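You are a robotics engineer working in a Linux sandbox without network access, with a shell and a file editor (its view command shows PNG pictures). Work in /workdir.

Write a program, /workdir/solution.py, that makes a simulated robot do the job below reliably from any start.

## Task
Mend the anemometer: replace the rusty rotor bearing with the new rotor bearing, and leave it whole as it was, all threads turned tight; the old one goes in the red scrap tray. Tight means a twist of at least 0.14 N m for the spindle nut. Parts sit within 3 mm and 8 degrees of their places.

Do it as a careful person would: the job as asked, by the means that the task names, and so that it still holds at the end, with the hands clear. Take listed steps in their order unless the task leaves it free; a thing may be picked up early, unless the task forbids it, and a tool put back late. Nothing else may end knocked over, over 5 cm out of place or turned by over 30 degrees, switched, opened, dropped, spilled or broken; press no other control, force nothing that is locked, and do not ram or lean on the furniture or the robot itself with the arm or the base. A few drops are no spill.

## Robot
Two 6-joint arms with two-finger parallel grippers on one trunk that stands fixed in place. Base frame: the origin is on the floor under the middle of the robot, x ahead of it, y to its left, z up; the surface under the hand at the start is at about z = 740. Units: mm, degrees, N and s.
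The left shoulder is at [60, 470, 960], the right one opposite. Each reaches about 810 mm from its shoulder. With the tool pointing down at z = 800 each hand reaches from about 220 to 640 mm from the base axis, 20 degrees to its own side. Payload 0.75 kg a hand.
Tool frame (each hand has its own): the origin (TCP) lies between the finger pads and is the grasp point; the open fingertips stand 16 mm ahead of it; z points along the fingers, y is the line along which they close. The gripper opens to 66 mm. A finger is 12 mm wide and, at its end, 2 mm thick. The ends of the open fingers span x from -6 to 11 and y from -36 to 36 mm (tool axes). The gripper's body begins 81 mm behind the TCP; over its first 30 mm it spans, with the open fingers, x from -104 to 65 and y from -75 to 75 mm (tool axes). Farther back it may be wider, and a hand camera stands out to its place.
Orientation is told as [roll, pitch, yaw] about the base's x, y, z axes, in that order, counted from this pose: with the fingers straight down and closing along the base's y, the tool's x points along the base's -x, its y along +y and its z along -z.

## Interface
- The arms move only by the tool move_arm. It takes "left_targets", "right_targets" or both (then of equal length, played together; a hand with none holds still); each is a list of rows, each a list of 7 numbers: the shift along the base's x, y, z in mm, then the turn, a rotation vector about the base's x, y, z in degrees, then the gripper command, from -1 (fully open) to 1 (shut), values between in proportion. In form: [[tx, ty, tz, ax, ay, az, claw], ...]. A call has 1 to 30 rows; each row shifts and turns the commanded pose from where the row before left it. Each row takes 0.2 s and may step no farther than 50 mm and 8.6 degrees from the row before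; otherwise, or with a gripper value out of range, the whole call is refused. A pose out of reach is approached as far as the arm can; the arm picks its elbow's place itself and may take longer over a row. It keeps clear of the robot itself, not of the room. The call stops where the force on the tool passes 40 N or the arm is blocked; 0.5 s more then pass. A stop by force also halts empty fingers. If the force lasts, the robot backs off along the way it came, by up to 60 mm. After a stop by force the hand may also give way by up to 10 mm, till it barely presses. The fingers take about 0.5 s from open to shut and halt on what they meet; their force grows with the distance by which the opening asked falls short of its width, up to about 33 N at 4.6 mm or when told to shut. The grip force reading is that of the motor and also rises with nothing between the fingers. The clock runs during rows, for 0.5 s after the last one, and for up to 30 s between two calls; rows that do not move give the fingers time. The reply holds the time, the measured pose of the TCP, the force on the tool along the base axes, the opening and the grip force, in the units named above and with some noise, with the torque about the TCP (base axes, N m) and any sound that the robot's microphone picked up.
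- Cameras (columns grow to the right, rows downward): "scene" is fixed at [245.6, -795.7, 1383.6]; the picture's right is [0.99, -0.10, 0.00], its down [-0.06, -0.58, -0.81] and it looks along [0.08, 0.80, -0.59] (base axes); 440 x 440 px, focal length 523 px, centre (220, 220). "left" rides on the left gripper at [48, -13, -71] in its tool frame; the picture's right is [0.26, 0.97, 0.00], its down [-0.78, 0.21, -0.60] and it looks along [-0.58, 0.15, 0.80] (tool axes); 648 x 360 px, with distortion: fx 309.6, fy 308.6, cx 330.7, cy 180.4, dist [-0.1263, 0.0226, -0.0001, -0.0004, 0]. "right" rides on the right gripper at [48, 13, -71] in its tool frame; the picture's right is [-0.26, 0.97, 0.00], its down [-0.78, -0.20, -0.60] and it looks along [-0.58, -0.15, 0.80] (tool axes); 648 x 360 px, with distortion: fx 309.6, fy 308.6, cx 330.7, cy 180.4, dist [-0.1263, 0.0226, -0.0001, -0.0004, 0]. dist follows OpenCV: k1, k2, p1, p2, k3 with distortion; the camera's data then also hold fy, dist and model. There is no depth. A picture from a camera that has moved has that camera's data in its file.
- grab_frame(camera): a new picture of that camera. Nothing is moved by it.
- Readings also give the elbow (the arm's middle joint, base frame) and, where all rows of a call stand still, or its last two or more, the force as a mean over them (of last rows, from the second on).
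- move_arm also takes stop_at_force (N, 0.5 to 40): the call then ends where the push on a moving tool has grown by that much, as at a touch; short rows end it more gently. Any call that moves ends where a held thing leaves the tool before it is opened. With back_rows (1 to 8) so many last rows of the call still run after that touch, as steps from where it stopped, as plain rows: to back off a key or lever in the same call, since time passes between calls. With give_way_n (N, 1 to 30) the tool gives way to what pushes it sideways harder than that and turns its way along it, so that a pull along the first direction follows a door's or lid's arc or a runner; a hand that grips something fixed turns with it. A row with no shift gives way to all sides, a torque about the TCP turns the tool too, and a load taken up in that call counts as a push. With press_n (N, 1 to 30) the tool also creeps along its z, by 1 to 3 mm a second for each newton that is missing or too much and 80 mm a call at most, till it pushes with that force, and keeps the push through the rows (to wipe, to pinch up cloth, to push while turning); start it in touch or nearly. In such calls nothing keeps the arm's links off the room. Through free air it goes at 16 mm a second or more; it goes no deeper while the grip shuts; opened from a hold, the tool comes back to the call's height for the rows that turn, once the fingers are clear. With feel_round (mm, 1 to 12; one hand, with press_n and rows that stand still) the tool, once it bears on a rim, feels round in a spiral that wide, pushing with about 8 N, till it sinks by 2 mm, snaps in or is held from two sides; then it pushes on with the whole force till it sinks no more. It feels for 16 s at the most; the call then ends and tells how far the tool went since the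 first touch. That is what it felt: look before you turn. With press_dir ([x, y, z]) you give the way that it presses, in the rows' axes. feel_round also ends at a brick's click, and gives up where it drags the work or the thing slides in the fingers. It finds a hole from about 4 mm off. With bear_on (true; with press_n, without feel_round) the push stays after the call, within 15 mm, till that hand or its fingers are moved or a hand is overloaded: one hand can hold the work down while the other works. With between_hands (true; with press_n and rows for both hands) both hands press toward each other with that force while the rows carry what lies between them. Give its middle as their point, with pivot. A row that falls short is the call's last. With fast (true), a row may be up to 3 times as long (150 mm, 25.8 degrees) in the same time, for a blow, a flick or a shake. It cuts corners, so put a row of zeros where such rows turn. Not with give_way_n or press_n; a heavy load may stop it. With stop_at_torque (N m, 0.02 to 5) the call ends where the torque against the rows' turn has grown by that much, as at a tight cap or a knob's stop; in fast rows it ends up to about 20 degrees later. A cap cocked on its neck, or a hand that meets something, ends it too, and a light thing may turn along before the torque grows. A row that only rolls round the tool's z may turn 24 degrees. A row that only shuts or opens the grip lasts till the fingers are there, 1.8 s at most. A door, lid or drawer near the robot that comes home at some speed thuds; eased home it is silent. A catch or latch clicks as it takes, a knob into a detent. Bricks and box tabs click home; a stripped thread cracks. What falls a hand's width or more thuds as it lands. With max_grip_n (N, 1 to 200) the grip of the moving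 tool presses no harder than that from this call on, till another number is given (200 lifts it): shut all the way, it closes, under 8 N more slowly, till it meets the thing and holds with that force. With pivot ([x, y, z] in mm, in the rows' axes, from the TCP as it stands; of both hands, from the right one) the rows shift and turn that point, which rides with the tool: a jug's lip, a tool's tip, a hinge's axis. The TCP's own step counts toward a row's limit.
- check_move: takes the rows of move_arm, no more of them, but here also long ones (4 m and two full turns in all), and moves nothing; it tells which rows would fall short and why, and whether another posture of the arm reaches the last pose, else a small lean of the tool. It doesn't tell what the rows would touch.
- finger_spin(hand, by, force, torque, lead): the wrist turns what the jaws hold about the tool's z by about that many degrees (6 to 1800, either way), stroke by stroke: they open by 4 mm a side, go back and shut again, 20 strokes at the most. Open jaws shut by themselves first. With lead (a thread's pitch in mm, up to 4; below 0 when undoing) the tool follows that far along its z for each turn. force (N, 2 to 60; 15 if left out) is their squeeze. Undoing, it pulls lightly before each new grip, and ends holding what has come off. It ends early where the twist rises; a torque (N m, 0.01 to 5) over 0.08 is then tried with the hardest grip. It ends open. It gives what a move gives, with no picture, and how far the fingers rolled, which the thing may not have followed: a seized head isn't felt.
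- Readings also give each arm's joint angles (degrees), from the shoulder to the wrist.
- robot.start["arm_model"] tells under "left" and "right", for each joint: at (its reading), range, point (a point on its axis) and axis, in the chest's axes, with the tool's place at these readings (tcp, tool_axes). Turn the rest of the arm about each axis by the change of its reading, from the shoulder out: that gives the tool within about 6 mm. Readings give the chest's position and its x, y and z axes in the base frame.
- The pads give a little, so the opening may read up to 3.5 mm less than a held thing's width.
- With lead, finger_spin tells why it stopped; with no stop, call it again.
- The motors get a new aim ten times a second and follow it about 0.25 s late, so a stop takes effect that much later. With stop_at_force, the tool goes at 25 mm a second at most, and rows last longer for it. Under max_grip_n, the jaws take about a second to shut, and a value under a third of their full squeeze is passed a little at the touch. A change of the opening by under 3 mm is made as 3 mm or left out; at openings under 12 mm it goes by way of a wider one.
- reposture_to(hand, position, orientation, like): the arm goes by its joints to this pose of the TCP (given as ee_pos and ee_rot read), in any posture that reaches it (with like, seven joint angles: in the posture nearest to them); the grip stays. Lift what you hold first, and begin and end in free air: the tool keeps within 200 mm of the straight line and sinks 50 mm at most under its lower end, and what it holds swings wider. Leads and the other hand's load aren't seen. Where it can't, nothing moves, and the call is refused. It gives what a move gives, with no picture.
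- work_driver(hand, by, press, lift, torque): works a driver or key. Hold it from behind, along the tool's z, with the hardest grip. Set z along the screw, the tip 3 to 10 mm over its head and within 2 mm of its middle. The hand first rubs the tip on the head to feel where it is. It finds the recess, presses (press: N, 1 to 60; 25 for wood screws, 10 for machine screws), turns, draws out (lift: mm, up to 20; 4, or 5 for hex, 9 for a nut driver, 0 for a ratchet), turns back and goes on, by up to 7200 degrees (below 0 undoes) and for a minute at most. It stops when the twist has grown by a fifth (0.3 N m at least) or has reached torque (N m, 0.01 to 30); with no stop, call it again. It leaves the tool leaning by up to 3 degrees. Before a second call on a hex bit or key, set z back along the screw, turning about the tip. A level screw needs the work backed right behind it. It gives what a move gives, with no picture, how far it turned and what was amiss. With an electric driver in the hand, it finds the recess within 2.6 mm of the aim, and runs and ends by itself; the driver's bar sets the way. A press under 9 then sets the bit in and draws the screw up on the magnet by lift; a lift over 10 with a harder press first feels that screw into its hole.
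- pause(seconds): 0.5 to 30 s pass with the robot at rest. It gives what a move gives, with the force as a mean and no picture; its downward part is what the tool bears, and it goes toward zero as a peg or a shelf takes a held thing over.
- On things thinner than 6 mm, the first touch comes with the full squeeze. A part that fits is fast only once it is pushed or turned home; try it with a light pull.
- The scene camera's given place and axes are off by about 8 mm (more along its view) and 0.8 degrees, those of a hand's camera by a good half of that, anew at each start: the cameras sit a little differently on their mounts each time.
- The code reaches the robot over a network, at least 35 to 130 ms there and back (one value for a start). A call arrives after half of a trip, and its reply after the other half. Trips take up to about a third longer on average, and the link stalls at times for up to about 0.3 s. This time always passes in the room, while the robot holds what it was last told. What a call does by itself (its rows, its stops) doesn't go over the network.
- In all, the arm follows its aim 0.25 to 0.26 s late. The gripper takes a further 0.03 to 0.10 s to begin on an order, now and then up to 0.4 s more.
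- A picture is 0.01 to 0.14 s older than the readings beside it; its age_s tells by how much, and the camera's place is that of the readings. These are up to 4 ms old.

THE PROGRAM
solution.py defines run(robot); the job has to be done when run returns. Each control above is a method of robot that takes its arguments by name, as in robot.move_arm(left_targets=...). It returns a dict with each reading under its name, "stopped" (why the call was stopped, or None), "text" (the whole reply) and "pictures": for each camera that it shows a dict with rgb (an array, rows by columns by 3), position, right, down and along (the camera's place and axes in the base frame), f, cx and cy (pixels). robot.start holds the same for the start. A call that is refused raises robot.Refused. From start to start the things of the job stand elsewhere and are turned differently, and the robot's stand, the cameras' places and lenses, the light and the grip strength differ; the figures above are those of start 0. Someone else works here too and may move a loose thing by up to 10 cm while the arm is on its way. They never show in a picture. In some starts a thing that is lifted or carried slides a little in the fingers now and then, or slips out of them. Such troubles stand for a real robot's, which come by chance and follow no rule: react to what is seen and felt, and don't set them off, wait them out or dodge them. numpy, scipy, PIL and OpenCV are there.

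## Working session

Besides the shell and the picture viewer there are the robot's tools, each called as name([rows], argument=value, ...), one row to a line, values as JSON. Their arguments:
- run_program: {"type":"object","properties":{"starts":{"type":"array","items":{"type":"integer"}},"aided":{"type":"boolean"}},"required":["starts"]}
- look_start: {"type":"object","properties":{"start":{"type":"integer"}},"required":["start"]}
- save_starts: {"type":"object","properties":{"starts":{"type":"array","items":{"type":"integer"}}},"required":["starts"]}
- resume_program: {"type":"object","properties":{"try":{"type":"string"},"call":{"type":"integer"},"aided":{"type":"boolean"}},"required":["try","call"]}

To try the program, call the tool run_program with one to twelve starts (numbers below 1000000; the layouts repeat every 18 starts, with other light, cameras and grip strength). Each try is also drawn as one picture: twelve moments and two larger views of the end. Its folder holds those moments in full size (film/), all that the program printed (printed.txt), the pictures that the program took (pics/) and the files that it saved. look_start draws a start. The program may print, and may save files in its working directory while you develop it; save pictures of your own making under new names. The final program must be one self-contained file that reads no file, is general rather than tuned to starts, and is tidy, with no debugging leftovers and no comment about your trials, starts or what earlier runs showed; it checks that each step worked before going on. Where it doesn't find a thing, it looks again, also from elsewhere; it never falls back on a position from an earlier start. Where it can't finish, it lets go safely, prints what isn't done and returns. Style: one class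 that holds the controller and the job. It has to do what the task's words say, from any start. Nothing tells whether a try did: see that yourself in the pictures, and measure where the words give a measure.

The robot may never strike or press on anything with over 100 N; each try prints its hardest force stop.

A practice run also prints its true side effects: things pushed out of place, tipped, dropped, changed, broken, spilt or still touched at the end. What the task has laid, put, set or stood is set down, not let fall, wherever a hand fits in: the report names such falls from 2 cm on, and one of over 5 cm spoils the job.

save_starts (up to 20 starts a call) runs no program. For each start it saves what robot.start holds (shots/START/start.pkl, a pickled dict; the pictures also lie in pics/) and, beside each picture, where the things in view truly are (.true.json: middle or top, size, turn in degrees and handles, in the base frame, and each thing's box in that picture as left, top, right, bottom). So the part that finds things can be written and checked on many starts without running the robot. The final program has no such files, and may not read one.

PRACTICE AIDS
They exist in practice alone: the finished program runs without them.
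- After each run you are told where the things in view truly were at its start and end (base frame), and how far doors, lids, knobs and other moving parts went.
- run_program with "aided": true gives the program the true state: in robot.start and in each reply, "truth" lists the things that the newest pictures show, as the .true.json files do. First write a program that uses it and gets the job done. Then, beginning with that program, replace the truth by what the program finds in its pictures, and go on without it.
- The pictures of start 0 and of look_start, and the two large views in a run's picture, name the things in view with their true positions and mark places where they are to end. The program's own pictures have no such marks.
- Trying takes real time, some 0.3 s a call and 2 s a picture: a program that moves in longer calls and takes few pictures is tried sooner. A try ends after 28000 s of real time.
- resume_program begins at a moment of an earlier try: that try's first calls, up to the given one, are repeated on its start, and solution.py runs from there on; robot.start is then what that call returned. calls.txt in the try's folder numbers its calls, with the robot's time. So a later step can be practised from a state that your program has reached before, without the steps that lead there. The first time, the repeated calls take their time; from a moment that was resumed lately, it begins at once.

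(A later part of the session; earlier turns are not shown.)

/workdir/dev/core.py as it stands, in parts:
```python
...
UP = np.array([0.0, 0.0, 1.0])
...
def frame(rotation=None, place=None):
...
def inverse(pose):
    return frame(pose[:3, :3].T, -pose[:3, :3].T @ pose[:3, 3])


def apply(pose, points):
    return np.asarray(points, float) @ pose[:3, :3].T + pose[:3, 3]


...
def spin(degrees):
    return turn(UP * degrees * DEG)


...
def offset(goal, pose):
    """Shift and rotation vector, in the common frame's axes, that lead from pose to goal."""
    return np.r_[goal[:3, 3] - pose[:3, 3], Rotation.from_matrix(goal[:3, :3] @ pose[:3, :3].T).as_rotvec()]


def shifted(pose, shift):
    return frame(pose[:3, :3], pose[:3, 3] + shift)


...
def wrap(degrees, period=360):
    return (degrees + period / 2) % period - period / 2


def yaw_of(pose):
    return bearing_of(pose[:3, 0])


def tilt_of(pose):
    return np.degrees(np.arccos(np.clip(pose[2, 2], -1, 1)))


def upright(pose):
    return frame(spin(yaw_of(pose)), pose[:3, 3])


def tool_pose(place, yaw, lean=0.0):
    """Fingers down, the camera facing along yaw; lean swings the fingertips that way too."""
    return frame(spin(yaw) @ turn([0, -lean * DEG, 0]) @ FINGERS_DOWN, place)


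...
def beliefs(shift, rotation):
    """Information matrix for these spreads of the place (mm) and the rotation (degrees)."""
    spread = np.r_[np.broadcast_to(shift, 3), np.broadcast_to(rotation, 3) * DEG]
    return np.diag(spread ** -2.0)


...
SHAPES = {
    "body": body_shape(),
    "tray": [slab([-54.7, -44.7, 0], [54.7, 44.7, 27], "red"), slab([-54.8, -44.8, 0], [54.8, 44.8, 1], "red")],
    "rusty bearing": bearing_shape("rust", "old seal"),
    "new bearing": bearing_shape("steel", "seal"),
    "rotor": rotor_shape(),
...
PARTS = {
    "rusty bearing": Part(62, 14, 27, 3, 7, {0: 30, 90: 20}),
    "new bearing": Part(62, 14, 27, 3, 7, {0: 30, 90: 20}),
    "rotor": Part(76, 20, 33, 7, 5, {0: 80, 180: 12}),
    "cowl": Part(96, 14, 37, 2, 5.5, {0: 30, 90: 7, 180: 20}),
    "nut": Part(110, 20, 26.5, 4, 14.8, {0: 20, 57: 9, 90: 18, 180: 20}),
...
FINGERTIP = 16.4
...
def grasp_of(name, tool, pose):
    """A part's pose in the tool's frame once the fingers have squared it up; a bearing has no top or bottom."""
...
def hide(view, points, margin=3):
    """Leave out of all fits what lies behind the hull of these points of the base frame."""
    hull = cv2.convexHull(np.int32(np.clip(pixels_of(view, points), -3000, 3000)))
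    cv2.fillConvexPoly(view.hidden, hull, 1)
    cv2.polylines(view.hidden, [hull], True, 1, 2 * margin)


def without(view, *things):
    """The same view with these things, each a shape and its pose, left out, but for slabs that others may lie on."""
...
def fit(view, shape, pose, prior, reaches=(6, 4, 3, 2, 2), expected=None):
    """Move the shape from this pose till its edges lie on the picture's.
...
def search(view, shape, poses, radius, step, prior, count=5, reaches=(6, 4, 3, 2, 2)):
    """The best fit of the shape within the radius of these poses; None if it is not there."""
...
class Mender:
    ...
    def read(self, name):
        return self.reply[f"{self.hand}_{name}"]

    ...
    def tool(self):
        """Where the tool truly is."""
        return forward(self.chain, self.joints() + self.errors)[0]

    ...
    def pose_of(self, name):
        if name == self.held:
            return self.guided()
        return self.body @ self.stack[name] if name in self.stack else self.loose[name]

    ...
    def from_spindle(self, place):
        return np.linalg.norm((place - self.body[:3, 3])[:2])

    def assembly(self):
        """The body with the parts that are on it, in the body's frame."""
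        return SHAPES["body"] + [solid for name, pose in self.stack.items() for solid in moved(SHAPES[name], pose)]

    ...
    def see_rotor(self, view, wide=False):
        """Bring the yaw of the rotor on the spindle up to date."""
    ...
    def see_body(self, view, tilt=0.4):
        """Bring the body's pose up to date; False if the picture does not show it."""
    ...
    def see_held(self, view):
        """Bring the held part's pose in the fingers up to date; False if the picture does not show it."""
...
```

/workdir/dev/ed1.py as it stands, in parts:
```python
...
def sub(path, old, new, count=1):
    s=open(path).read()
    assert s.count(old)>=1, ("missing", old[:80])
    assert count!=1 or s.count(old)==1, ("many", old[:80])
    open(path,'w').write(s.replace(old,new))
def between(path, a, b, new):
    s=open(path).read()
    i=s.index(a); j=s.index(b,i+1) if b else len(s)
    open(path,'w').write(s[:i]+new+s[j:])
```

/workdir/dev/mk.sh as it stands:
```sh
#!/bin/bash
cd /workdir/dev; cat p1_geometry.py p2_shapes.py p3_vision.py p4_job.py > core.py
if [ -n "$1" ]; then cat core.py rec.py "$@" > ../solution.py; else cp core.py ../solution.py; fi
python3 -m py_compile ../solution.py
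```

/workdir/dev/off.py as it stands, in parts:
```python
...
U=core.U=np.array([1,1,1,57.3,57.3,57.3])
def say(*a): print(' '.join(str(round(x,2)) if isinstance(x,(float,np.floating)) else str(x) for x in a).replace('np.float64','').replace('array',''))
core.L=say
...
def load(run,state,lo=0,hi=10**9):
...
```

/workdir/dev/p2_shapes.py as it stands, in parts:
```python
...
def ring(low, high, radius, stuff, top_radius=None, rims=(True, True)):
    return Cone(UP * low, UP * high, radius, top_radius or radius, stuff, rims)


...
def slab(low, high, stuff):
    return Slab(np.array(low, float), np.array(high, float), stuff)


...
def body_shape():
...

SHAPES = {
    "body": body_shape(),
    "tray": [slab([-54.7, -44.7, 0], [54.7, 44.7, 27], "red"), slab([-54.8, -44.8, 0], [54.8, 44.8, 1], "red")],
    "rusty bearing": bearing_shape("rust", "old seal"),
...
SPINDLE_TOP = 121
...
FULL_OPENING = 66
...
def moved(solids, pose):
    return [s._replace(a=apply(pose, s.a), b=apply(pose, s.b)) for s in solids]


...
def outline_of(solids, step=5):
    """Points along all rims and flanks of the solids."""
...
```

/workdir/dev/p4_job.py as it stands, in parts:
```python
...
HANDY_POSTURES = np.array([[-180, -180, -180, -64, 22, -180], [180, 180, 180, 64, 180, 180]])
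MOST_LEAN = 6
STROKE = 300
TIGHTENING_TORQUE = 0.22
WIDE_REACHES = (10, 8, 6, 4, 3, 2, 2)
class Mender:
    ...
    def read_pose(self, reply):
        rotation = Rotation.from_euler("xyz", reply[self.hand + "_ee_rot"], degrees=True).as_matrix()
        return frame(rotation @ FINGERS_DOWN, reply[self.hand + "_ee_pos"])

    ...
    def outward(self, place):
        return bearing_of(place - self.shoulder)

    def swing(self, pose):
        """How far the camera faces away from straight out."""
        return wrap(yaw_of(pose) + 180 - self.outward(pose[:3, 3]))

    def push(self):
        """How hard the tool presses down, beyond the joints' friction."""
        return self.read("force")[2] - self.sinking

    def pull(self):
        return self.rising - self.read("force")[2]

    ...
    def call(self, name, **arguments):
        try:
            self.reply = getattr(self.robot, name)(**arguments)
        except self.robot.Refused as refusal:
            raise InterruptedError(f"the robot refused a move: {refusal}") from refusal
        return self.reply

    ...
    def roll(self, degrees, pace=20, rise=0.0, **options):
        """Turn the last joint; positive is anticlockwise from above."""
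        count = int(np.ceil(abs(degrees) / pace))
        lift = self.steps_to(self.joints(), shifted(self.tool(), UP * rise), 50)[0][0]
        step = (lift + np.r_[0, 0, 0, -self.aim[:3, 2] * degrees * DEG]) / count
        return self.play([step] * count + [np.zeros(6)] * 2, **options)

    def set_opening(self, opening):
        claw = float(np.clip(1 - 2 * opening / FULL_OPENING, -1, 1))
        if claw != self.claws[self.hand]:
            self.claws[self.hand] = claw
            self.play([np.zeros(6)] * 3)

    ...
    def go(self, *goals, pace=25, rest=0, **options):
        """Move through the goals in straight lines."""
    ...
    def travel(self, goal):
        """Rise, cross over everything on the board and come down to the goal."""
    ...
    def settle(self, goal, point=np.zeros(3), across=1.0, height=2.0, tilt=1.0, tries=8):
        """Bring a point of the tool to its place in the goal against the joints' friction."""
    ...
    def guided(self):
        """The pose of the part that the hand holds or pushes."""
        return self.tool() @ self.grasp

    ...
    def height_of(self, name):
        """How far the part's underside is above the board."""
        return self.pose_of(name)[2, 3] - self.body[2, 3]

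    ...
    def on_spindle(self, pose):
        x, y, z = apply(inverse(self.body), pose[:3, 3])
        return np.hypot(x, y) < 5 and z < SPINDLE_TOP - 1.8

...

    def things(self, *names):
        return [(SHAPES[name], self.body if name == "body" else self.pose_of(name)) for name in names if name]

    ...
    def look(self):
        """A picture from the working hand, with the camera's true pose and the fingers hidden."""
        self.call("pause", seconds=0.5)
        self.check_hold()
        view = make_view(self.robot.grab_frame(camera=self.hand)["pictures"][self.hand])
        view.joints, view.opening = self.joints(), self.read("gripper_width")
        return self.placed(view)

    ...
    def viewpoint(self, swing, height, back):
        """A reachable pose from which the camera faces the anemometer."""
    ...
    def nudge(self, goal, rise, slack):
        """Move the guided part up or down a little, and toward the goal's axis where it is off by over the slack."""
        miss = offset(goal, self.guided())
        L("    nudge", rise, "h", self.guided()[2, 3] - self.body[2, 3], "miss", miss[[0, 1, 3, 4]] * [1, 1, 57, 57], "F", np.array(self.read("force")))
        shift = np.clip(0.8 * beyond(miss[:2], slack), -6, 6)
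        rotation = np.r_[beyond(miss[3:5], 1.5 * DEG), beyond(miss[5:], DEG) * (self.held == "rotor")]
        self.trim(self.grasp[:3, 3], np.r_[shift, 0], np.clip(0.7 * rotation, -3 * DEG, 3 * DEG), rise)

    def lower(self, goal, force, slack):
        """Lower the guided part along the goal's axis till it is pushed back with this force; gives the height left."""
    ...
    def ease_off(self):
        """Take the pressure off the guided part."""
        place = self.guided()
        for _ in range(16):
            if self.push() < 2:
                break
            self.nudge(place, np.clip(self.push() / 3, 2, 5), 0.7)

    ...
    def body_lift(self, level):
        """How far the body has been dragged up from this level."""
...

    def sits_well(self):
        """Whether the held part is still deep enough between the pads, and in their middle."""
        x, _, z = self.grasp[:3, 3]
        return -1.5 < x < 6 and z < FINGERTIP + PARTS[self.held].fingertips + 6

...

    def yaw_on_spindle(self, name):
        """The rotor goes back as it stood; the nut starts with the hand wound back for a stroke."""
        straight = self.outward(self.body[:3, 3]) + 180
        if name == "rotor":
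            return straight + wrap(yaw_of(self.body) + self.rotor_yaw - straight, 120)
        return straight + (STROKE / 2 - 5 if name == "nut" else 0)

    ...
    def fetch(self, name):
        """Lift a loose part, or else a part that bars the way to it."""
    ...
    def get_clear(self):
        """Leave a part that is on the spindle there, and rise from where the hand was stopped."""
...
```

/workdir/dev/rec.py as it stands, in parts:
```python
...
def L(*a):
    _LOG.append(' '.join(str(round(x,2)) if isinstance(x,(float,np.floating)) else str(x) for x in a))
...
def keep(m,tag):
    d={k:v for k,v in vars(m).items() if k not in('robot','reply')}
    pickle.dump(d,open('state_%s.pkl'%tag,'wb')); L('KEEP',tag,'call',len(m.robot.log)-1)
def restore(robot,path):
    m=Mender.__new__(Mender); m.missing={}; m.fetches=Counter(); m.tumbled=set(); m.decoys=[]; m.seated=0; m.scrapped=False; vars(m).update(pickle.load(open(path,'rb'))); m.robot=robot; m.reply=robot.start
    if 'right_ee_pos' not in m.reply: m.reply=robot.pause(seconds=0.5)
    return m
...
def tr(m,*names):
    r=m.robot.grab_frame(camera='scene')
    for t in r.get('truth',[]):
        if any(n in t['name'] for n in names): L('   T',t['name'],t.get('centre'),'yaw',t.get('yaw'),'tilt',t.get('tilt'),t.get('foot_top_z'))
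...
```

View /workdir/pics/m.png

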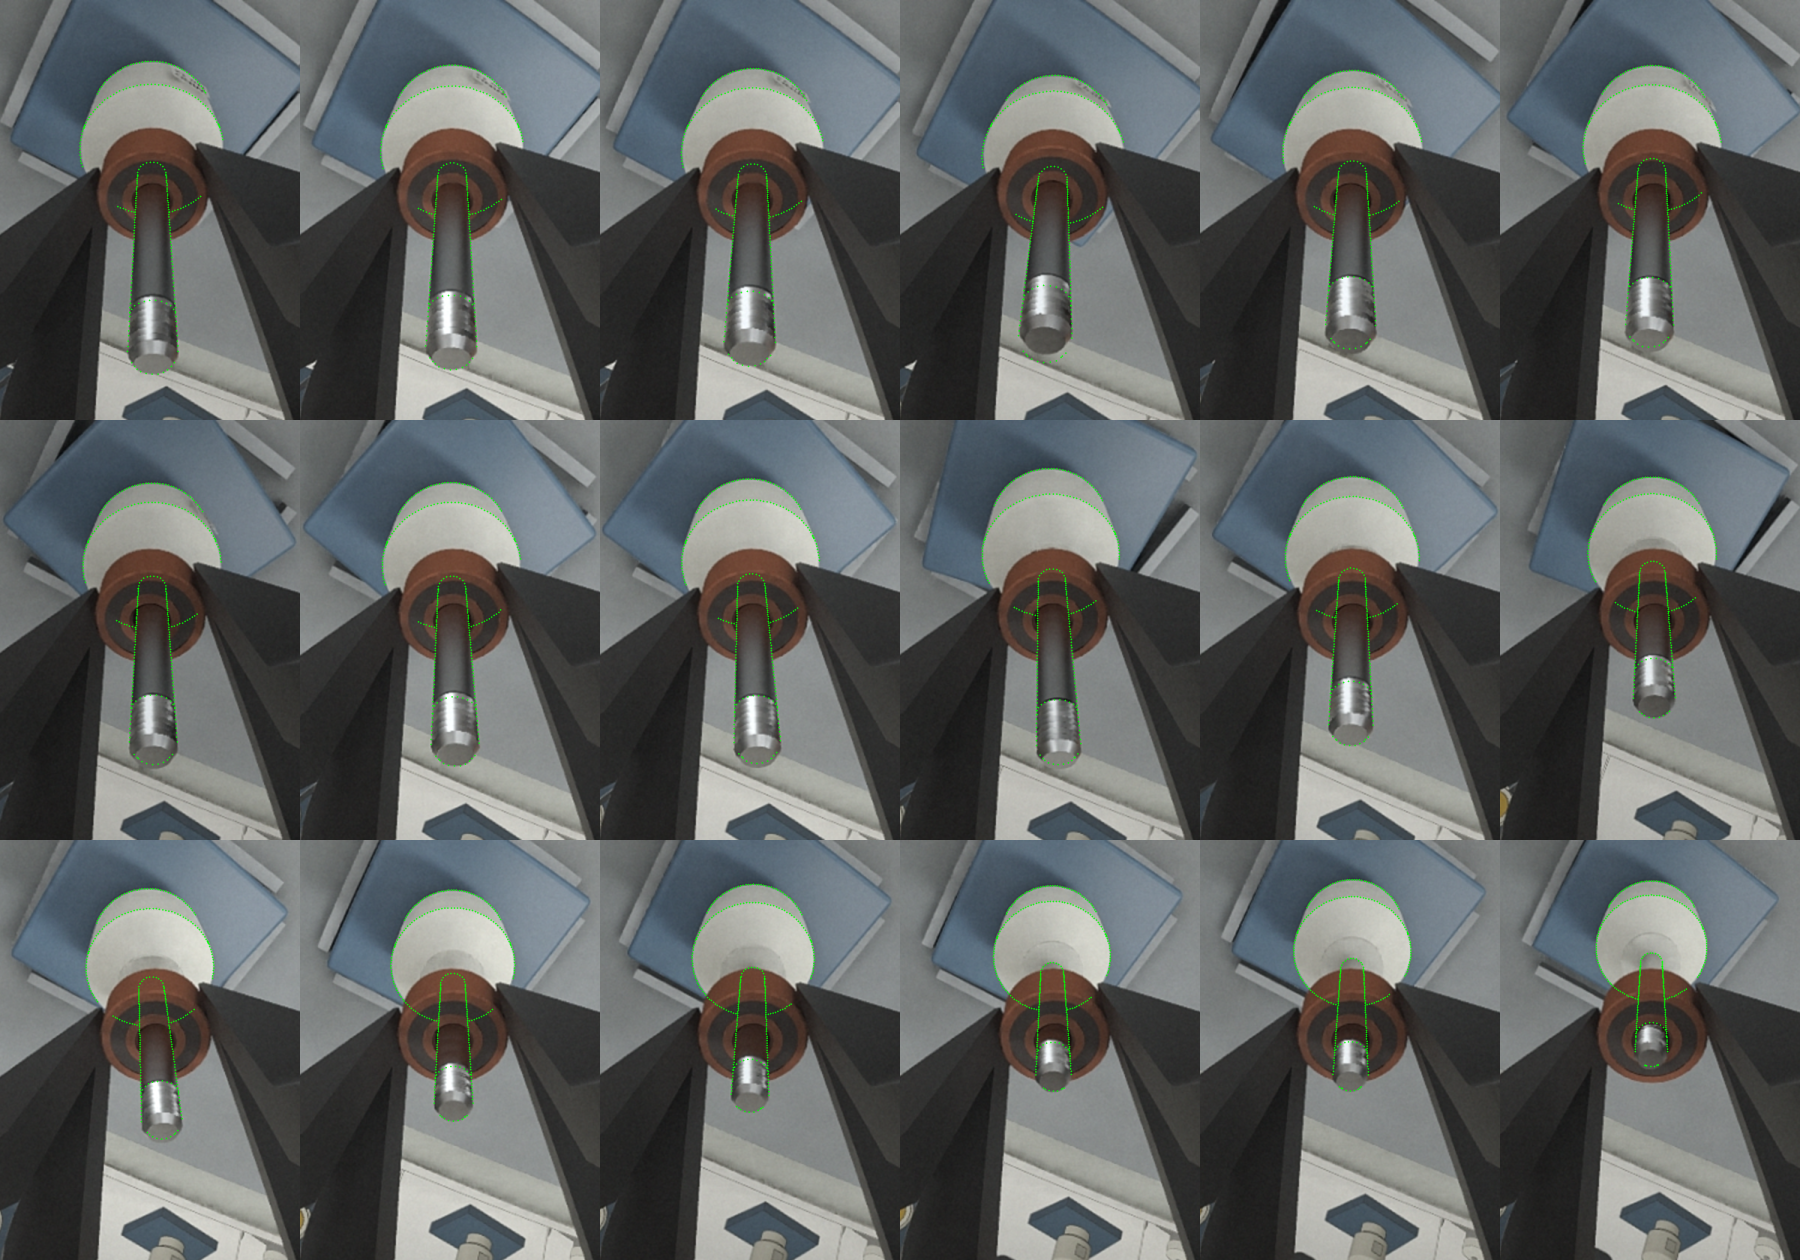

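```bash
cd /workdir/dev; nproc; cat > t52.py <<'E'
from off import *
import glob,re,os
from multiprocessing import Pool
core.L=lambda *a:None
def one(d):
    run=d.split('/')[-2]; t=open(d).read()
    k=dict((a,int(b)) for a,b in re.findall(r'KEEP (\w+) call (\d+)',t)[::-1])
    out=[]
    for name,a,b in (('nut','ready','off_nut'),('cowl','off_nut','off_cowl'),('rotor','off_cowl','off_rotor'),('rusty bearing','off_rotor','off_rusty')):
        if a not in k or b not in k: continue
        try: m,vs=load(run,run+'/state_'+a,k[a],k[b])
        except Exception as e: continue
        if name not in m.stack: continue
        pose=m.pose_of(name); m.stack.pop(name); res=[]
        first=True
        for v in vs:
            if abs(v.opening-PARTS[name].width)>3 or m.from_spindle(v.tool[:3,3])>10: continue
            m.held=name
            if first:
                m.grasp=grasp_of(name,v.tool,pose); m.grasp[2,3]=FINGERTIP+PARTS[name].fingertips
            m.see_held(v)
            if first: m.see_body(v); m.body=upright(m.body); first=False
            if 'rotor' in m.stack: m.see_rotor(v)
            w=without(v,(SHAPES[name],v.tool@m.grasp)); w.ground='plate'
            f=search(w,m.assembly()[5:],[shifted(m.body,UP*z) for z in (0,4,8,12)],8,2,beliefs(4,[3,3,1]),4)
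            res.append('--' if f is None else '%.1f/%.0f'%(f.pose[2,3]-m.body[2,3],tilt_of(f.pose)))
        out.append(f'{run[-8:]} {name[:5]:5} '+' '.join(res))
    return out
if __name__=='__main__':
    ds=sorted(glob.glob('/workdir/runs/047_*/dbg.txt'))+['/workdir/runs/051_start119/dbg.txt']
    r=sum(Pool(4).map(one,ds),[])
    for n in ('nut','cowl','rotor','rusty'):
        for l in r:
            if l.split()[1]==n: print(l[:230])
E
time python3 t52.py
```

```text
2
start100 nut   -0.2/0 -0.1/0 -0.0/0
start101 nut   -0.2/0 -0.2/0 -0.2/0
start102 nut   -0.1/1 -0.1/1 0.0/1
start103 nut   -0.0/0 -0.2/0 -0.1/0
start104 nut   -0.3/0 -0.4/0 -0.5/0
start105 nut   -0.4/0 -0.4/0 -0.5/0
start106 nut   -0.2/0 -0.1/0 0.0/0
start107 nut   0.3/1 0.1/1 0.2/1
start108 nut   -0.4/0 -0.4/0 -0.4/0
start109 nut   -0.3/1 -0.1/1 -0.3/1
start111 nut   0.2/0 0.5/0 0.3/0
start119 nut   -0.3/1 -0.3/1 -0.4/1
start100 cowl  -0.1/1 -0.1/1 -0.2/1 -0.3/1 -0.2/1 0.2/1 -0.0/1
start101 cowl  -0.1/0 -0.1/0 -0.1/0
start102 cowl  -0.1/0 0.1/0 -0.1/1
start103 cowl  0.3/0 -0.2/0 -0.0/0 -0.1/0
start104 cowl  -0.2/1 0.0/0 -0.3/1 -0.4/1
start105 cowl  -0.0/0 -0.0/0 -0.2/1 -0.4/1
start106 cowl  -0.0/0 0.1/1 0.4/1 0.0/0 -0.2/0
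start107 cowl  -0.3/1 -0.3/1 -0.3/1 -0.1/1
start108 cowl  -0.1/0 0.0/1 -0.4/1 -0.6/0
start109 cowl  -0.1/1 -0.2/1 -0.3/1
start111 cowl  -0.5/1 0.0/1 -0.3/1 -0.6/1
start119 cowl  -0.1/0 -0.0/0 -0.2/0
start100 rotor 0.3/0 0.3/0 0.1/1 -0.9/0 -0.5/0 -0.7/0 -0.7/0
start102 rotor 0.3/0 0.2/0 -1.0/0 -0.4/1 -0.5/0
start103 rotor -0.2/0 -0.5/0 -0.4/0 -1.4/0 -1.1/1 -1.1/0
start104 rotor 0.8/0 1.0/0 0.8/1 -0.1/0 -0.2/0
start105 rotor 0.3/0 0.3/0 0.9/1 -1.1/0 -0.8/0 -1.4/0 -0.7/0 -1.2/0 -1.0/0
start106 rotor -0.2/0 0.1/0 -0.9/0 -1.0/0 -0.6/0
start107 rotor 0.4/0 0.7/0 -0.3/0 -0.7/0 0.4/0 -0.7/0 -0.3/0 -1.0/0
start108 rotor -0.0/1 0.5/0 -0.0/0 -0.8/0 -0.9/0 -0.7/0 -1.1/0
start109 rotor -0.3/0 0.6/1 0.8/1 -1.0/0 -1.2/0 -1.2/0
start111 rotor 0.2/0 0.5/0 -0.0/0 -0.6/0 -0.3/0
start119 rotor 0.1/0 0.4/0 -0.1/0 0.1/1 -0.9/1 -0.8/0 -0.2/0
start100 rusty -0.9/0 0.4/0 0.6/0 0.1/0 -1.2/0 -0.1/0 -0.1/0 -0.3/0 -0.6/0 -0.3/0 -1.2/0 -0.4/0 -1.1/0 -1.3/0 -1.4/0 -1.2/0 -1.2/0 -1.4/0 -1.5/0
start102 rusty -1.0/0 -0.7/0 0.8/1 1.6/1 2.7/3 6.4/2 7.0/1 8.2/1 7.7/1 8.1/2 8.6/1 6.4/1 5.5/1 7.7/5 5.6/3 7.1/4 -- 9.6/3 11.3/2 8.3/3 9.6/6 7.1/4 5.9/3 6.7/3 10.3/6 6.1/5 7.4/6 2.8/3 -1.8/0 -0.9/1 -1.7/0 -1.7/0 -1.8/0 -2.1/0 -1.8
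start103 rusty -0.8/0 0.3/0 0.5/0 0.1/0 -0.6/1 0.1/0 0.4/1 0.1/1 -0.4/1 -0.2/0 -0.6/1 -1.3/0 -1.3/0 -1.1/0 -1.3/0 -1.3/0
start104 rusty 0.6/0 1.0/2 0.0/1 0.2/1 0.2/1 -0.1/1 0.6/0 0.5/0 0.2/0 0.2/0 0.7/1 -0.7/0 -0.4/1 0.1/1 -0.7/0 -0.5/0 -1.1/0 -1.1/0 -1.1/0 -1.2/0 -1.0/0
start105 rusty -0.1/0 0.1/0 0.8/1 0.4/0 0.1/1 0.2/1 -0.1/1 -0.4/0 -0.7/0 -0.7/0 -0.8/0 -0.8/0 -1.3/0 -1.5/0 -1.7/0 -1.8/0 -1.8/0 -1.9/0 -1.7/0
start106 rusty -0.7/0 0.1/1 0.7/1 0.6/0 0.8/1 0.6/0 0.4/0 0.3/0 -0.1/0 0.3/0 -0.2/0 -0.2/0 -0.3/0 -1.0/0 -0.9/0 -1.3/0 -1.3/0 -1.4/0 -1.3/0 -1.4/0
start107 rusty 0.1/0 0.1/0 0.7/1 0.1/0 0.1/0 -0.5/1 0.1/0 0.5/1 -0.0/0 0.2/1 -0.1/0 -0.1/1 -0.1/1 -0.5/0 -1.2/0 -1.2/0 -1.4/0 -1.4/0 -1.4/0 -1.5/0 -1.6/0
start108 rusty 0.3/0 -0.3/0 1.0/1 1.2/1 -0.3/0 0.9/1 0.6/0 0.3/0 0.4/1 0.5/1 -0.1/0 0.6/1 -0.4/0 -1.0/0 -0.2/0 -1.1/0 -0.9/0 -0.9/0 -0.8/0 -1.0/0
start109 rusty 0.1/0 0.2/0 0.5/1 0.2/0 -0.6/1 -0.1/0 0.4/1 0.5/0 -0.0/1 0.4/0 -0.3/0 -0.6/1 -0.8/0 -0.8/0 -0.7/0 -0.8/0 -0.9/0 -1.1/0 -1.0/0 -1.2/0 -1.3/0 -1.0/0
start111 rusty -0.1/0 2.9/2 3.5/3 -0.3/0 0.3/0 0.3/0 0.7/0 0.8/1 -0.2/0 0.1/0 -0.4/0 -1.0/0 -0.9/0 -1.3/0 -1.5/0 -0.9/0 -1.2/0 -1.2/0
start119 rusty 0.2/0 1.1/1 1.7/1 2.7/2 0.6/1 0.7/1 2.5/1 0.1/0 0.6/0 -0.7/0 -0.4/0 -0.8/0 -1.3/0 -1.2/0 -1.2/0 -1.6/0 -1.3/0
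real	1m5.451s
user	2m7.525s
sys	0m1.074s
```

```bash
cd /workdir/dev; cp p4_job.py p4_v6.txt; cp p2_shapes.py p2_v6.txt; cat ed1.py; grep -n "def body_shape" -A10 p2_shapes.py; grep -n "body_lift\|SHAPES\[\"body\"\]\|def install\|def assembly" p4_job.py; grep -n "def nut_lifts" -A20 p4_job.py; grep -n "def install" -A28 p4_job.py; grep -n "def see_body" -A18 p4_job.py
```

```text
import re
def sub(path, old, new, count=1):
    s=open(path).read()
    assert s.count(old)>=1, ("missing", old[:80])
    assert count!=1 or s.count(old)==1, ("many", old[:80])
    open(path,'w').write(s.replace(old,new))
def between(path, a, b, new):
    s=open(path).read()
    i=s.index(a); j=s.index(b,i+1) if b else len(s)
    open(path,'w').write(s[:i]+new+s[j:])
46:def body_shape():
47-    solids = [slab([-45.4, -45.4, 0], [45.4, 45.4, 7.7], "plate")]
48-    for near, far in ((45.9, 51.6), (-51.6, -45.9)):
49-        solids += [slab([near, -38, 0], [far, 38, 7.7], "rail"), slab([-38, near, 0], [38, far, 7.7], "rail")]
50-    return solids + [
51-        ring(7.7, 23, 14.4, "white flank"), ring(23, 50.3, 22, "white flank"),
52-        ring(50.3, 62, 22, "white", 10, (False, True)), ring(62, 111.3, 4, "shaft", rims=(True, False)),
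53-        ring(111.3, 119.3, 4, "steel", rims=(True, False)), ring(119.3, 121, 4, "steel", 2.8, (False, True))]
54-
55-
56-def bearing_shape(metal, seal):
291:    def assembly(self):
293:        return SHAPES["body"] + [solid for name, pose in self.stack.items() for solid in moved(SHAPES[name], pose)]
524:        return SHAPES["body"] + [solid for name, pose in self.stack.items()
866:    def body_lift(self, level):
901:                lift, next_look = self.body_lift(level), self.height_of(name) + 14
948:        lift = self.body_lift(level)
1067:    def install(self, name):
941:    def nut_lifts(self, start):
942-        """Pull lightly; if the body comes along, lower it again."""
943-        level, axis = self.body[2, 3], self.axis(0, yaw_of(self.pose_of("nut")))
944-        for _ in range(8):
945-            if self.tool()[2, 3] > start + 4.5 or self.pull() > 6:
946-                break
947-            self.nudge(axis, 2.5, 2.0)
948-        lift = self.body_lift(level)
949-        L("  nut lifts", self.tool()[2, 3] - start, "lift", lift, "pull", self.pull())
950-        if self.tool()[2, 3] - start - lift > 3 and lift < 2 and self.pull() < 6:
951-            return True
952-        for _ in range(10):
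953-            if self.pull() < 0 and self.tool()[2, 3] < start + 2:
954-                break
955-            self.nudge(axis, -2.5, 2.0)
956-        return False
957-
958-    def remove(self, name):
959-        """Take the topmost part off the spindle and put it away."""
960-        self.seated = min(self.seated, ASSEMBLY.index(name) if name in ASSEMBLY else 0)
961-        if name == "nut":
1067:    def install(self, name):
1068-        """Put a part on the spindle and see that it sits on its seat; one taken aslant is first stood up."""
1069-        if name not in self.stack:
1070-            self.fetch(name)
1071-            if self.held != name or abs(upright_lean(self.grasp)) > MOST_LEAN:
1072-                return
1073-            self.thread_on()
1074-        if name == "nut":
1075-            self.screw_down()
1076-        elif self.held:
1077-            self.let_go()
1078-        if name != "nut" and self.gap_under(name) > 1.5:
1079-            self.press_home(name)
1080-        if name == "rotor" and abs(self.rotor_turn()) > 4:
1081-            L("ALIGN", self.rotor_turn())
1082-            self.take(name)
1083-            self.roll(wrap(self.rotor_yaw + yaw_of(self.body) - yaw_of(self.guided()), 120), 5)
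1084-            self.let_go()
1085-        if self.gap_under(name) > 1.8:
1086-            raise InterruptedError(f"the {name} does not reach its seat")
1087-        self.stack[name][2, 3] = PARTS[name].seat
1088-        self.seated += 1
1089-        mark(self, "on_" + name.split()[0])
1090-
1091-    # -- the job ------------------------------------------------------------------------------
1092-
1093-    def is_astray(self, name):
1094-        """Whether a loose part has to be moved before the work can go on."""
1095-        if name == "rusty bearing":
354:    def see_body(self, view, tilt=0.4):
355-        """Bring the body's pose up to date; False if the picture does not show it."""
356-        view, expected = without(view, *self.things(self.held)), upright(self.body)
357-        prior = beliefs(4, [tilt, tilt, 3])
358-        if "rotor" in self.stack:
359-            self.see_rotor(view)
360-        found = fit(view, self.assembly(), expected, prior)
361-        if found.match < 0.7:
362-            lifted = [shifted(expected, UP * lift) for lift in ((0, 5, 10) if tilt > 1 else (0,))]
363-            found = search(view, self.assembly(), lifted, 24, 2, prior, 3) or found
364-        L("  body", found.match, found.shown, offset(found.pose, expected) * U)
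365-        if found.match > 0.6:
366-            self.body = found.pose
367-        return found.match > 0.6
368-
369-    def see_held(self, view):
370-        """Bring the held part's pose in the fingers up to date; False if the picture does not show it."""
371-        shape, guess = SHAPES[self.held], view.tool @ self.grasp
372-        prior = beliefs([4, 0.5, 4], [0.6, 6, 5])
```

```bash
cd /workdir/dev; cat > ed52.py <<'E'
from ed1 import *
between('p2_shapes.py','def body_shape():','def bearing_shape','''def rails_shape():
    return [solid for near, far in ((45.9, 51.6), (-51.6, -45.9))
            for solid in (slab([near, -38, 0], [far, 38, 7.7], "rail"), slab([-38, near, 0], [38, far, 7.7], "rail"))]


def column_shape():
    return [ring(7.7, 23, 14.4, "white flank"), ring(23, 50.3, 22, "white flank"),
            ring(50.3, 62, 22, "white", 10, (False, True)), ring(62, 111.3, 4, "shaft", rims=(True, False)),
            ring(111.3, 119.3, 4, "steel", rims=(True, False)), ring(119.3, 121, 4, "steel", 2.8, (False, True))]


''')
sub('p2_shapes.py','''SHAPES = {
    "body": body_shape(),
''','''# The body is a column on a plate, which lies loose between four rails on the board.
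PLATE = slab([-45.4, -45.4, 0], [45.4, 45.4, 7.7], "plate")
SHAPES = {
    "body": [PLATE, *rails_shape(), *column_shape()],
    "rails": rails_shape(),
    "column": column_shape(),
''')
P='p4_job.py'
between(P,'    def assembly(self):','    def things(','''    def assembly(self, core="body"):
        """The body, or its column alone, with the parts that are on it, in the body's frame."""
        return SHAPES[core] + [solid for name, pose in self.stack.items() for solid in moved(SHAPES[name], pose)]

''')
between(P,'    def see_body(self','    def see_held(','''    def see_body(self, view):
        """Bring the body's pose up to date; False if the picture does not show it."""
        view, expected = without(view, *self.things(self.held)), upright(self.body)
        prior = beliefs(4, [0.4, 0.4, 3])
        if "rotor" in self.stack:
            self.see_rotor(view)
        found = fit(view, self.assembly(), expected, prior)
        if found.match < 0.7:
            found = search(view, self.assembly(), [expected], 24, 2, prior, 3) or found
        L("  body", found.match, found.shown, offset(found.pose, expected) * U)
        if found.match > 0.6:
            self.body = found.pose
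        return found.match > 0.6

    def see_column(self, view):
        """The pose of the body's column, which may have been dragged up and tilted; None if it is not seen."""
        view = without(view, *self.things(self.held))
        if "rotor" in self.stack:
            self.see_rotor(view)
        view.ground = "plate"
        lifted = [shifted(upright(self.body), UP * lift) for lift in (0, 4, 8, 12, 16)]
        found = search(view, self.assembly("column"), lifted, 14, 2, beliefs(4, [3, 3, 1]), 4)
        L("  column", found and (round(found.match, 2), offset(found.pose, self.body) * U))
        return found and found.pose

    def see_plate(self, view):
        """The pose of the bare body's plate, on or between its rails; the rails are brought up to date."""
        column = self.see_column(view)
        turned = [] if column is None else [column @ frame(spin(yaw)) for yaw in range(-45, 45, 5)]
        found = turned and search(view, [PLATE, *SHAPES["column"]], turned, 1, 2, beliefs(2, [2, 2, 5]), 3)
        if not found:
            raise InterruptedError("the body cannot be made out")
        hide(view, apply(found.pose, outline_of([PLATE])), 1)
        view = without(view, (SHAPES["column"], found.pose))
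        rails = fit(view, SHAPES["rails"], upright(self.body), beliefs(2, [0.4, 0.4, 2]), WIDE_REACHES)
        L("  plate", found.match, "rails", rails.match, rails.shown, offset(rails.pose, self.body) * U, "rel", offset(found.pose, rails.pose) * U)
        if rails.match > 0.5:
            self.body = upright(rails.pose)
        return found.pose

''')
between(P,'    def body_lift(self','    def sits_well','''    def body_lift(self):
        """How far the body has been dragged up from the board."""
        view = self.look()
        self.see_held(view)
        column = self.see_column(view)
        if column is None:
            return 5.0 if self.pull() > 5 else 0.0
        return column[2, 3] - self.body[2, 3]

    def draw_off(self):
        """Lift the held part off the spindle; one that sits tight is twisted to and fro meanwhile.

        The twisting works only while the rails hold the body, so a body that comes along is let down first.
        """
        name = self.held
        view = self.look()
        self.see_held(view)
        self.see_body(view)
        self.body = upright(self.body)
        axis, tight = self.axis(0, yaw_of(self.guided())), name == "rusty bearing"
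        lift, resting, next_look = 0.0, 0.0, self.height_of(name) + 3
        for _ in range(120):
            height = self.height_of(name) - resting - lift
            if height > SPINDLE_TOP + 9 and lift < 3 and self.pull() < 6:
                return
            if lift > 3:
                self.nudge(axis, -4, 1.0)
            elif tight and height < SPINDLE_TOP - 1:
                way = -150 if self.swing(self.tool()) > 0 else 150
                rise = np.clip(5 - 2 * lift - max(0, self.pull() - 3) / 2, -2, 5)
                self.roll(way, 22, rise / 2)
                self.roll(-way, 22, rise / 2)
                L("    twist", rise, "h", self.height_of(name), "F", np.array(self.read("force")), np.array(self.read("torque")))
                if np.linalg.norm(offset(axis, self.guided())[:2]) > 2:
                    self.nudge(axis, 0, 1.0)
            else:
                self.nudge(axis, 3 if height < PARTS[name].seat + 8 else 5, 1.0)
            if tight or self.pull() > 3.5 or self.height_of(name) > next_look:
                raised, next_look = self.body_lift(), self.height_of(name) + 14
                resting = max(0, raised if self.push() > 2 else min(resting, raised))
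                lift = raised - resting
                tight = tight or lift > 2 or self.pull() > 5
                L("  lift", lift, "pull", self.pull(), "tight", tight, "resting", resting)
                if tight and lift < 3 and self.on_spindle(self.guided()) and not self.sits_well():
                    raise InterruptedError(f"the {name} has slid in the fingers")
        raise RuntimeError(f"the {name} does not come off the spindle")

''')
sub(P,'''        level, axis = self.body[2, 3], self.axis(0, yaw_of(self.pose_of("nut")))''','''        axis = self.axis(0, yaw_of(self.pose_of("nut")))''')
sub(P,'lift = self.body_lift(level)','lift = self.body_lift()')
sub(P,'''    def yaw_on_spindle(self''','''    def seat_body(self):
        """See that the bare body stands between its rails; if it has been dragged out, put it back."""
        for _ in range(6):
            self.travel(self.viewpoint(0, 165, 10))
            pose = self.see_plate(self.look())
            if tilt_of(pose) < 2.5 and pose[2, 3] < self.body[2, 3] + 4:
                return
            L("RESEAT", offset(pose, self.body) * U)
            grip = tool_pose(apply(pose, UP * HOUSING_GRIP), self.outward(pose[:3, 3])) @ frame(None, [-3, 0, 0])
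            self.set_opening(FULL_OPENING)
            self.go(shifted(grip, UP * 10), pace=10)
            self.settle(grip)
            self.set_opening(0)
            for height in (12, 11, 10):
                pose = self.see_plate(self.look())
                self.grasp = inverse(self.tool()) @ pose
                seat = self.axis(0, yaw_of(pose) + wrap(yaw_of(self.body) - yaw_of(pose), 90))
                self.settle(shifted(seat, UP * height) @ inverse(self.grasp), self.grasp[:3, 3], 0.6, 2.0, 0.7)
                self.roll(wrap(yaw_of(seat) - yaw_of(self.guided())) + 1e-3, 5)
            left = self.lower(seat, 3, 0.3)
            L("  seated at", left)
            self.ease_off()
            self.set_opening(FULL_OPENING)
            self.rise(80)
        raise RuntimeError("the body does not go back between its rails")

    def yaw_on_spindle(self''')
sub(P,'''        if name not in self.stack:
            self.fetch(name)
''','''        if not self.stack:
            self.seat_body()
        if name not in self.stack:
            self.fetch(name)
''')
sub(P,'MOST_LEAN = 6\n','MOST_LEAN = 6\nHOUSING_GRIP = 52\n')
E
python3 ed52.py
cat > f5.py <<'E'
def mark(m,tag): m.call('pause',seconds=0.5); keep(m,tag)
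def job(robot):
    m=restore(robot,'/workdir/runs/051_start119/state_off_rusty.pkl')
    m.aim=m.read_pose(m.reply); m.claws['right']=1-2*m.read('gripper_width')/66
    m.get_clear(); m.seat_body(); tr(m,'body')
E
./mk.sh f5.py; grep -n "KEEP\|mark(" p4_job.py
```

```text
1146:        mark(self, "on_" + name.split()[0])
1204:            return mark(self, "off_" + top.split()[0])
1253:            mark(self, "ready")
```

resume_program(try="050_start119", call=378, aided=true)

```text
start 119: the program ran to its end; ended at 675 s after 102 calls; force stops 0; side effects: none; picture: runs/052_start119/film.png
truly, at the start (base frame, mm): new rotor bearing middle [310.0, -173.0, 757.0], turned 23.0 degrees; cup rotor middle [447.0, -79.0, 836.0], turned -90.0 degrees; rain cowl middle [450.0, -60.0, 853.0], turned -90.0 degrees; spindle nut middle [450.0, -60.0, 870.0], turned -90.0 degrees; rusty rotor bearing middle [450.0, -60.0, 819.0], turned -90.0 degrees; red scrap tray inside top [490.0, -320.0, 754.0], turned -90.0 degrees; anemometer body middle [450.0, -60.0, 811.0], turned -90.0 degrees; anemometer kit board middle [420.0, -60.0, 749.0], turned -90.0 degrees; scrap tray middle [490.0, -320.0, 764.0], turned -90.0 degrees
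truly, at the end (base frame, mm): new rotor bearing middle [310.0, -173.0, 757.0], turned 22.0 degrees; cup rotor middle [340.0, -338.0, 771.0], turned -176.0 degrees; rain cowl middle [321.0, -250.0, 757.0], turned -96.0 degrees; spindle nut middle [331.0, -99.0, 760.0], turned 32.0 degrees; rusty rotor bearing middle [490.0, -319.0, 761.0], turned -137.0 degrees; red scrap tray inside top [490.0, -320.0, 754.0], turned -90.0 degrees; anemometer body middle [449.0, -61.0, 811.0], turned 180.0 degrees; anemometer kit board middle [420.0, -60.0, 749.0], turned -90.0 degrees; scrap tray middle [490.0, -320.0, 764.0], turned -90.0 degrees; anemometer leaflet middle [716.0, 47.0, 873.0], turned -93.0 degrees
```

```bash
cd /workdir/runs; cut -c1-170 052_start119/dbg.txt | sed 's/np.float64//g; s/array//g' | head -150
```

```text
  column ((0.9), ([-8.11,  0.67,  2.23, -0.17,  5.49,  0.  ]))
  plate 0.89 rails 0.77 0.59 [-5.1   0.39 -1.    0.06  0.04  0.01] rel [-3.28 -0.06  4.05 -0.44  5.55 -0.94]
RESEAT [-3.28 -0.06  4.05 -0.38  5.59 -0.95]
    settle [ -2.07   1.4  -12.64  -0.     0.16   0.16] [-3.4 -3.   1.1]
    settle [-2.3  -1.66 -4.62 -1.13  0.5   0.34] [0.3 1.8 2.6]
    settle [-1.59 -0.75 -0.75 -0.82  0.25  0.34] [0.1 0.9 1.8]
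    settle [-0.06  0.82  0.49 -0.42 -0.21  0.31] [-1.7 -1.   0.4]
  column ((0.8), ([-2.73,  0.01,  4.  ,  0.11,  4.63,  0.  ]))
  plate 0.81 rails 0.62 0.36 [-0.56 -0.19  0.17  0.01  0.01  0.05] rel [-2.46  0.01  3.93 -0.16  5.01 -0.94]
    settle [ 2.46 -0.01  8.07  0.15 -5.03  0.94] [-1.4 -2.2  2.5]
    settle [ 2.2   0.21  5.09 -0.07 -0.93  0.98] [8.5 9.9 3.7]
    settle [ 4.    1.52  4.41  0.9  -0.7   0.57] [-3.6 -5.6 -4.5]
    settle [ 3.51  1.02  4.45  0.85 -0.54 -0.01] [ 3.8  5.5 -0.1]
    settle [ 2.94  0.58  4.45  0.54 -0.03 -0.82] [3.4 6.1 1.6]
    settle [ 0.53  1.98  3.26  1.01  0.63 -0.18] [-5.  -5.6 -7.2]
    settle [-2.28  4.45  3.29  0.83  0.39  0.4 ] [-1.4 -1.2 -8.1]
    settle [-1.74  0.87  4.21 -0.29  0.01  0.39] [ 6.2  7.3 -7.8]
  column ((0.81), ([-1.09, -0.47,  9.72,  0.28,  0.27, -0.  ]))
  plate 0.84 rails 0.68 0.26 [ 3.69 -0.08  0.21 -0.01  0.02 -0.03] rel [-4.86 -0.21  9.21  0.35  0.41  0.43]
    settle [ 4.86  0.21  1.79 -0.34 -0.42 -0.43] [ 1.7  2.1 -8.2]
    settle [ 2.29  1.36  1.45 -0.11  0.16 -0.67] [-1.2 -0.6 -9.2]
    settle [ 0.12 -0.21 -0.65 -0.3   0.57 -0.65] [-3.7 -4.6 -9. ]
  column ((0.77), ([ 2.36,  1.35, 12.41,  0.52, -1.21, -0.  ]))
  plate 0.82 rails 1.0 0.27 [ 2.02  0.26  0.27  0.01  0.01 -0.02] rel [ 0.21  1.24 11.92  0.54 -1.02  0.1 ]
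    settle [-0.21 -1.24 -1.92 -0.55  1.   -0.1 ] [ 5.6  6.2 -9. ]
    settle [ 0.2  -0.67 -5.04 -0.25  0.74 -0.08] [-5.6 -8.1 -9.3]
    settle [-0.26 -1.18 -5.01 -0.3   0.89 -0.47] [-6.5 -6.7 -7.5]
    settle [-1.11 -2.05 -4.81 -0.59  1.01 -0.44] [-2.9 -4.4 -5.9]
    settle [ 1.03 -0.54 -0.35 -0.1   0.35 -0.5 ] [-6.1 -5.4 -7.9]
    settle [ 1.02  0.24  1.13  0.12  0.17 -0.52] [-8.3 -9.9 -6.9]
    settle [ 0.82  0.43  1.03  0.12  0.17 -0.53] [-7.6 -8.6 -7.5]
    settle [ 0.14 -0.32  0.33  0.11  0.16 -0.55] [ -8.3 -10.   -6.9]
    nudge -4.78 h 9.57 miss [-0.13 -0.39  0.05  0.2 ] F [-4.5 -3.8 -6.4]
    nudge -3.78 h 7.56 miss [-0.81 -0.93 -0.04  0.28] F [-4.6 -4.2 -6.2]
    nudge -3.51 h 7.02 miss [-2.21 -2.6  -0.38  0.56] F [0.  0.6 0.9]
    nudge -3.47 h 6.94 miss [-2.15 -2.58 -0.44  0.49] F [0.5 0.7 3.5]
  lowered 6.84 4.0
  seated at 6.84
    nudge 2.0 h 6.84 miss [0. 0. 0. 0.] F [1.9 1.8 5.9]
    nudge 2.0 h 6.84 miss [ 0.01  0.01  0.   -0.  ] F [1.2 2.5 4.6]
  column ((0.92), ([ 1.91,  2.15,  5.5 ,  4.45, -3.92, -0.  ]))
  plate 0.96 rails 0.94 0.44 [ 0.33  0.06 -0.38 -0.    0.03  0.02] rel [ 1.99  2.34  5.19  4.58 -4.29  0.88]
RESEAT [ 1.99  2.34  5.19  4.58 -4.26  0.88]
    settle [ -4.28  -3.69 -29.43  -1.63   1.13   0.19] [0.  1.3 3. ]
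    settle [-1.47  1.42  1.66  0.06  0.03  0.12] [-1.5 -2.2  4.1]
    settle [-1.15  1.59  1.72  0.21 -0.24  0.18] [ -6.5 -10.1   2.7]
    settle [-1.19  0.25  1.61 -0.34 -0.43  0.4 ] [6.7 5.8 8.4]
    settle [-0.69  0.22  1.55 -0.4  -0.63  0.39] [ 0.5 -2.3  3.8]
  column ((0.84), ([ 1.51,  1.43,  6.77,  4.69, -4.54,  0.  ]))
  plate 0.87 rails 1.0 0.31 [-0.28 -0.38  0.1  -0.01 -0.02  0.03] rel [ 1.89  1.99  6.4   4.76 -4.6   1.13]
    settle [-1.89 -1.99  5.6  -4.74  4.62 -1.13] [-4.2 -5.8  0.9]
    settle [ 2.47  2.98  3.88 -0.05 -0.14 -0.51] [-3.1 -5.8 -5.6]
    settle [ 2.33  2.94  4.24  0.15 -0.34 -0.57] [-6.8 -8.4 -6.7]
    settle [ 2.33  2.94  4.25  0.16 -0.34 -0.57] [-1.6 -3.6 -5. ]
    settle [ 2.29  2.77  4.32  0.09 -0.41 -0.56] [-3.  -4.9 -7. ]
    settle [ 2.38 -1.48  1.34 -0.5  -0.16 -0.75] [-8.7 -9.7 -7.4]
    settle [ 0.11 -2.79 -2.09 -0.55  0.41 -0.92] [ 0.3 -0.3 -6.7]
    settle [-1.08 -1.2  -1.6  -0.21  0.64 -0.96] [-3.  -2.2 -7. ]
  column ((0.72), ([ 0.93,  0.81, 11.53,  3.78, -3.4 , -0.  ]))
  plate 0.83 rails 1.0 0.32 [-0.06  0.27 -0.05 -0.    0.01 -0.08] rel [ 1.2   0.81 11.15  3.95 -3.52 -0.25]
    settle [-1.2  -0.81 -0.15 -3.95  3.52  0.25] [-2.6 -2.5 -6.5]
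    settle [ 5.77  5.26 -1.67 -0.62  0.28  0.49] [-7.2 -6.  -6.5]
    settle [ 4.78  4.19  4.91 -0.9   0.68  0.65] [-3.6 -4.5 -6.9]
    settle [ 1.32  3.08  3.12 -1.06  1.53  1.07] [ 0.5  0.1 -8.4]
    settle [ 4.95  5.37  4.79 -0.87  0.68  1.13] [11.7 12.4 -7. ]
    settle [ 2.73  1.25 -4.95 -1.72  1.22  1.38] [ 2.4  2.1 -8. ]
    settle [ 6.37  6.29  4.87 -0.75  0.75  2.11] [11.4 13.5 -5.8]
    settle [ 2.03  2.37 -6.75 -1.6   1.51  1.37] [-2.6 -4.4 -7.5]
  column ((0.7), ([-4.3 , -3.5 , 14.69,  0.4 , -0.55, -0.  ]))
  plate 0.82 rails 1.0 0.09 [ 0.15 -0.02  0.12  0.   -0.01 -0.01] rel [-4.22 -3.25 14.    0.53 -0.67  0.02]
    settle [ 4.22  3.25 -4.   -0.53  0.67 -0.02] [-1.7 -1.9 -6.7]
    settle [ 2.45  0.98 -1.56 -0.76  0.89 -0.23] [-1.2 -1.6 -6.1]
    settle [ 2.95  1.9   3.63 -0.63  0.76 -0.22] [ 6.3  8.9 -1.9]
    settle [ 1.46  1.03 -3.13 -0.91  1.03 -0.  ] [-5.6 -6.4 -7.2]
    settle [ 3.66  4.53  4.23 -0.31  0.75  0.26] [10.8 11.9 -3.7]
    settle [ 2.14  0.47 -1.58 -1.06  1.07  0.82] [ 3.1  3.1 -7.3]
    settle [ 2.8   2.29 -2.31 -0.49  0.81  0.95] [-6.  -5.9 -7.7]
    settle [ 2.52  2.44  2.   -0.42  0.9   1.3 ] [-5.4 -5.6 -7.3]
    nudge -2.89 h 5.78 miss [ 2.66  1.97 -0.66  0.56] F [-3.1 -2.9 -7. ]
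    nudge -4.8 h 9.6 miss [ 0.42  0.1  -1.24  0.95] F [-2.3 -2.6 -6.4]
    nudge -3.42 h 6.84 miss [-0.92 -1.61 -1.6   1.28] F [-0.6 -0.2 -5.3]
    nudge -2.5 h 2.84 miss [ 0.14  0.68 -1.26  1.09] F [-6.2 -7.6 -6.6]
    nudge -2.5 h -0.9 miss [-0.23  0.31 -1.29  1.24] F [ 6.6  7.1 -1.8]
    nudge -2.5 h -0.88 miss [-0.12  0.26 -1.41  1.23] F [ 9.6 10.8  2.6]
  lowered -0.79 3.8
  seated at -0.79
    nudge 2.0 h -0.79 miss [0. 0. 0. 0.] F [8.3 9.5 5.7]
  column ((0.94), ([-0.09, -0.57, -1.44, -0.15,  0.21,  0.  ]))
  plate 0.85 rails 1.0 0.57 [ 0.33 -0.05 -0.01 -0.04  0.01  0.  ] rel [-0.33 -0.29  1.08  0.45 -0.39  0.09]
   T anemometer body [449.0, -61.0, 811.0] yaw 180.0 tilt 0 [750.0, 871.0]
```

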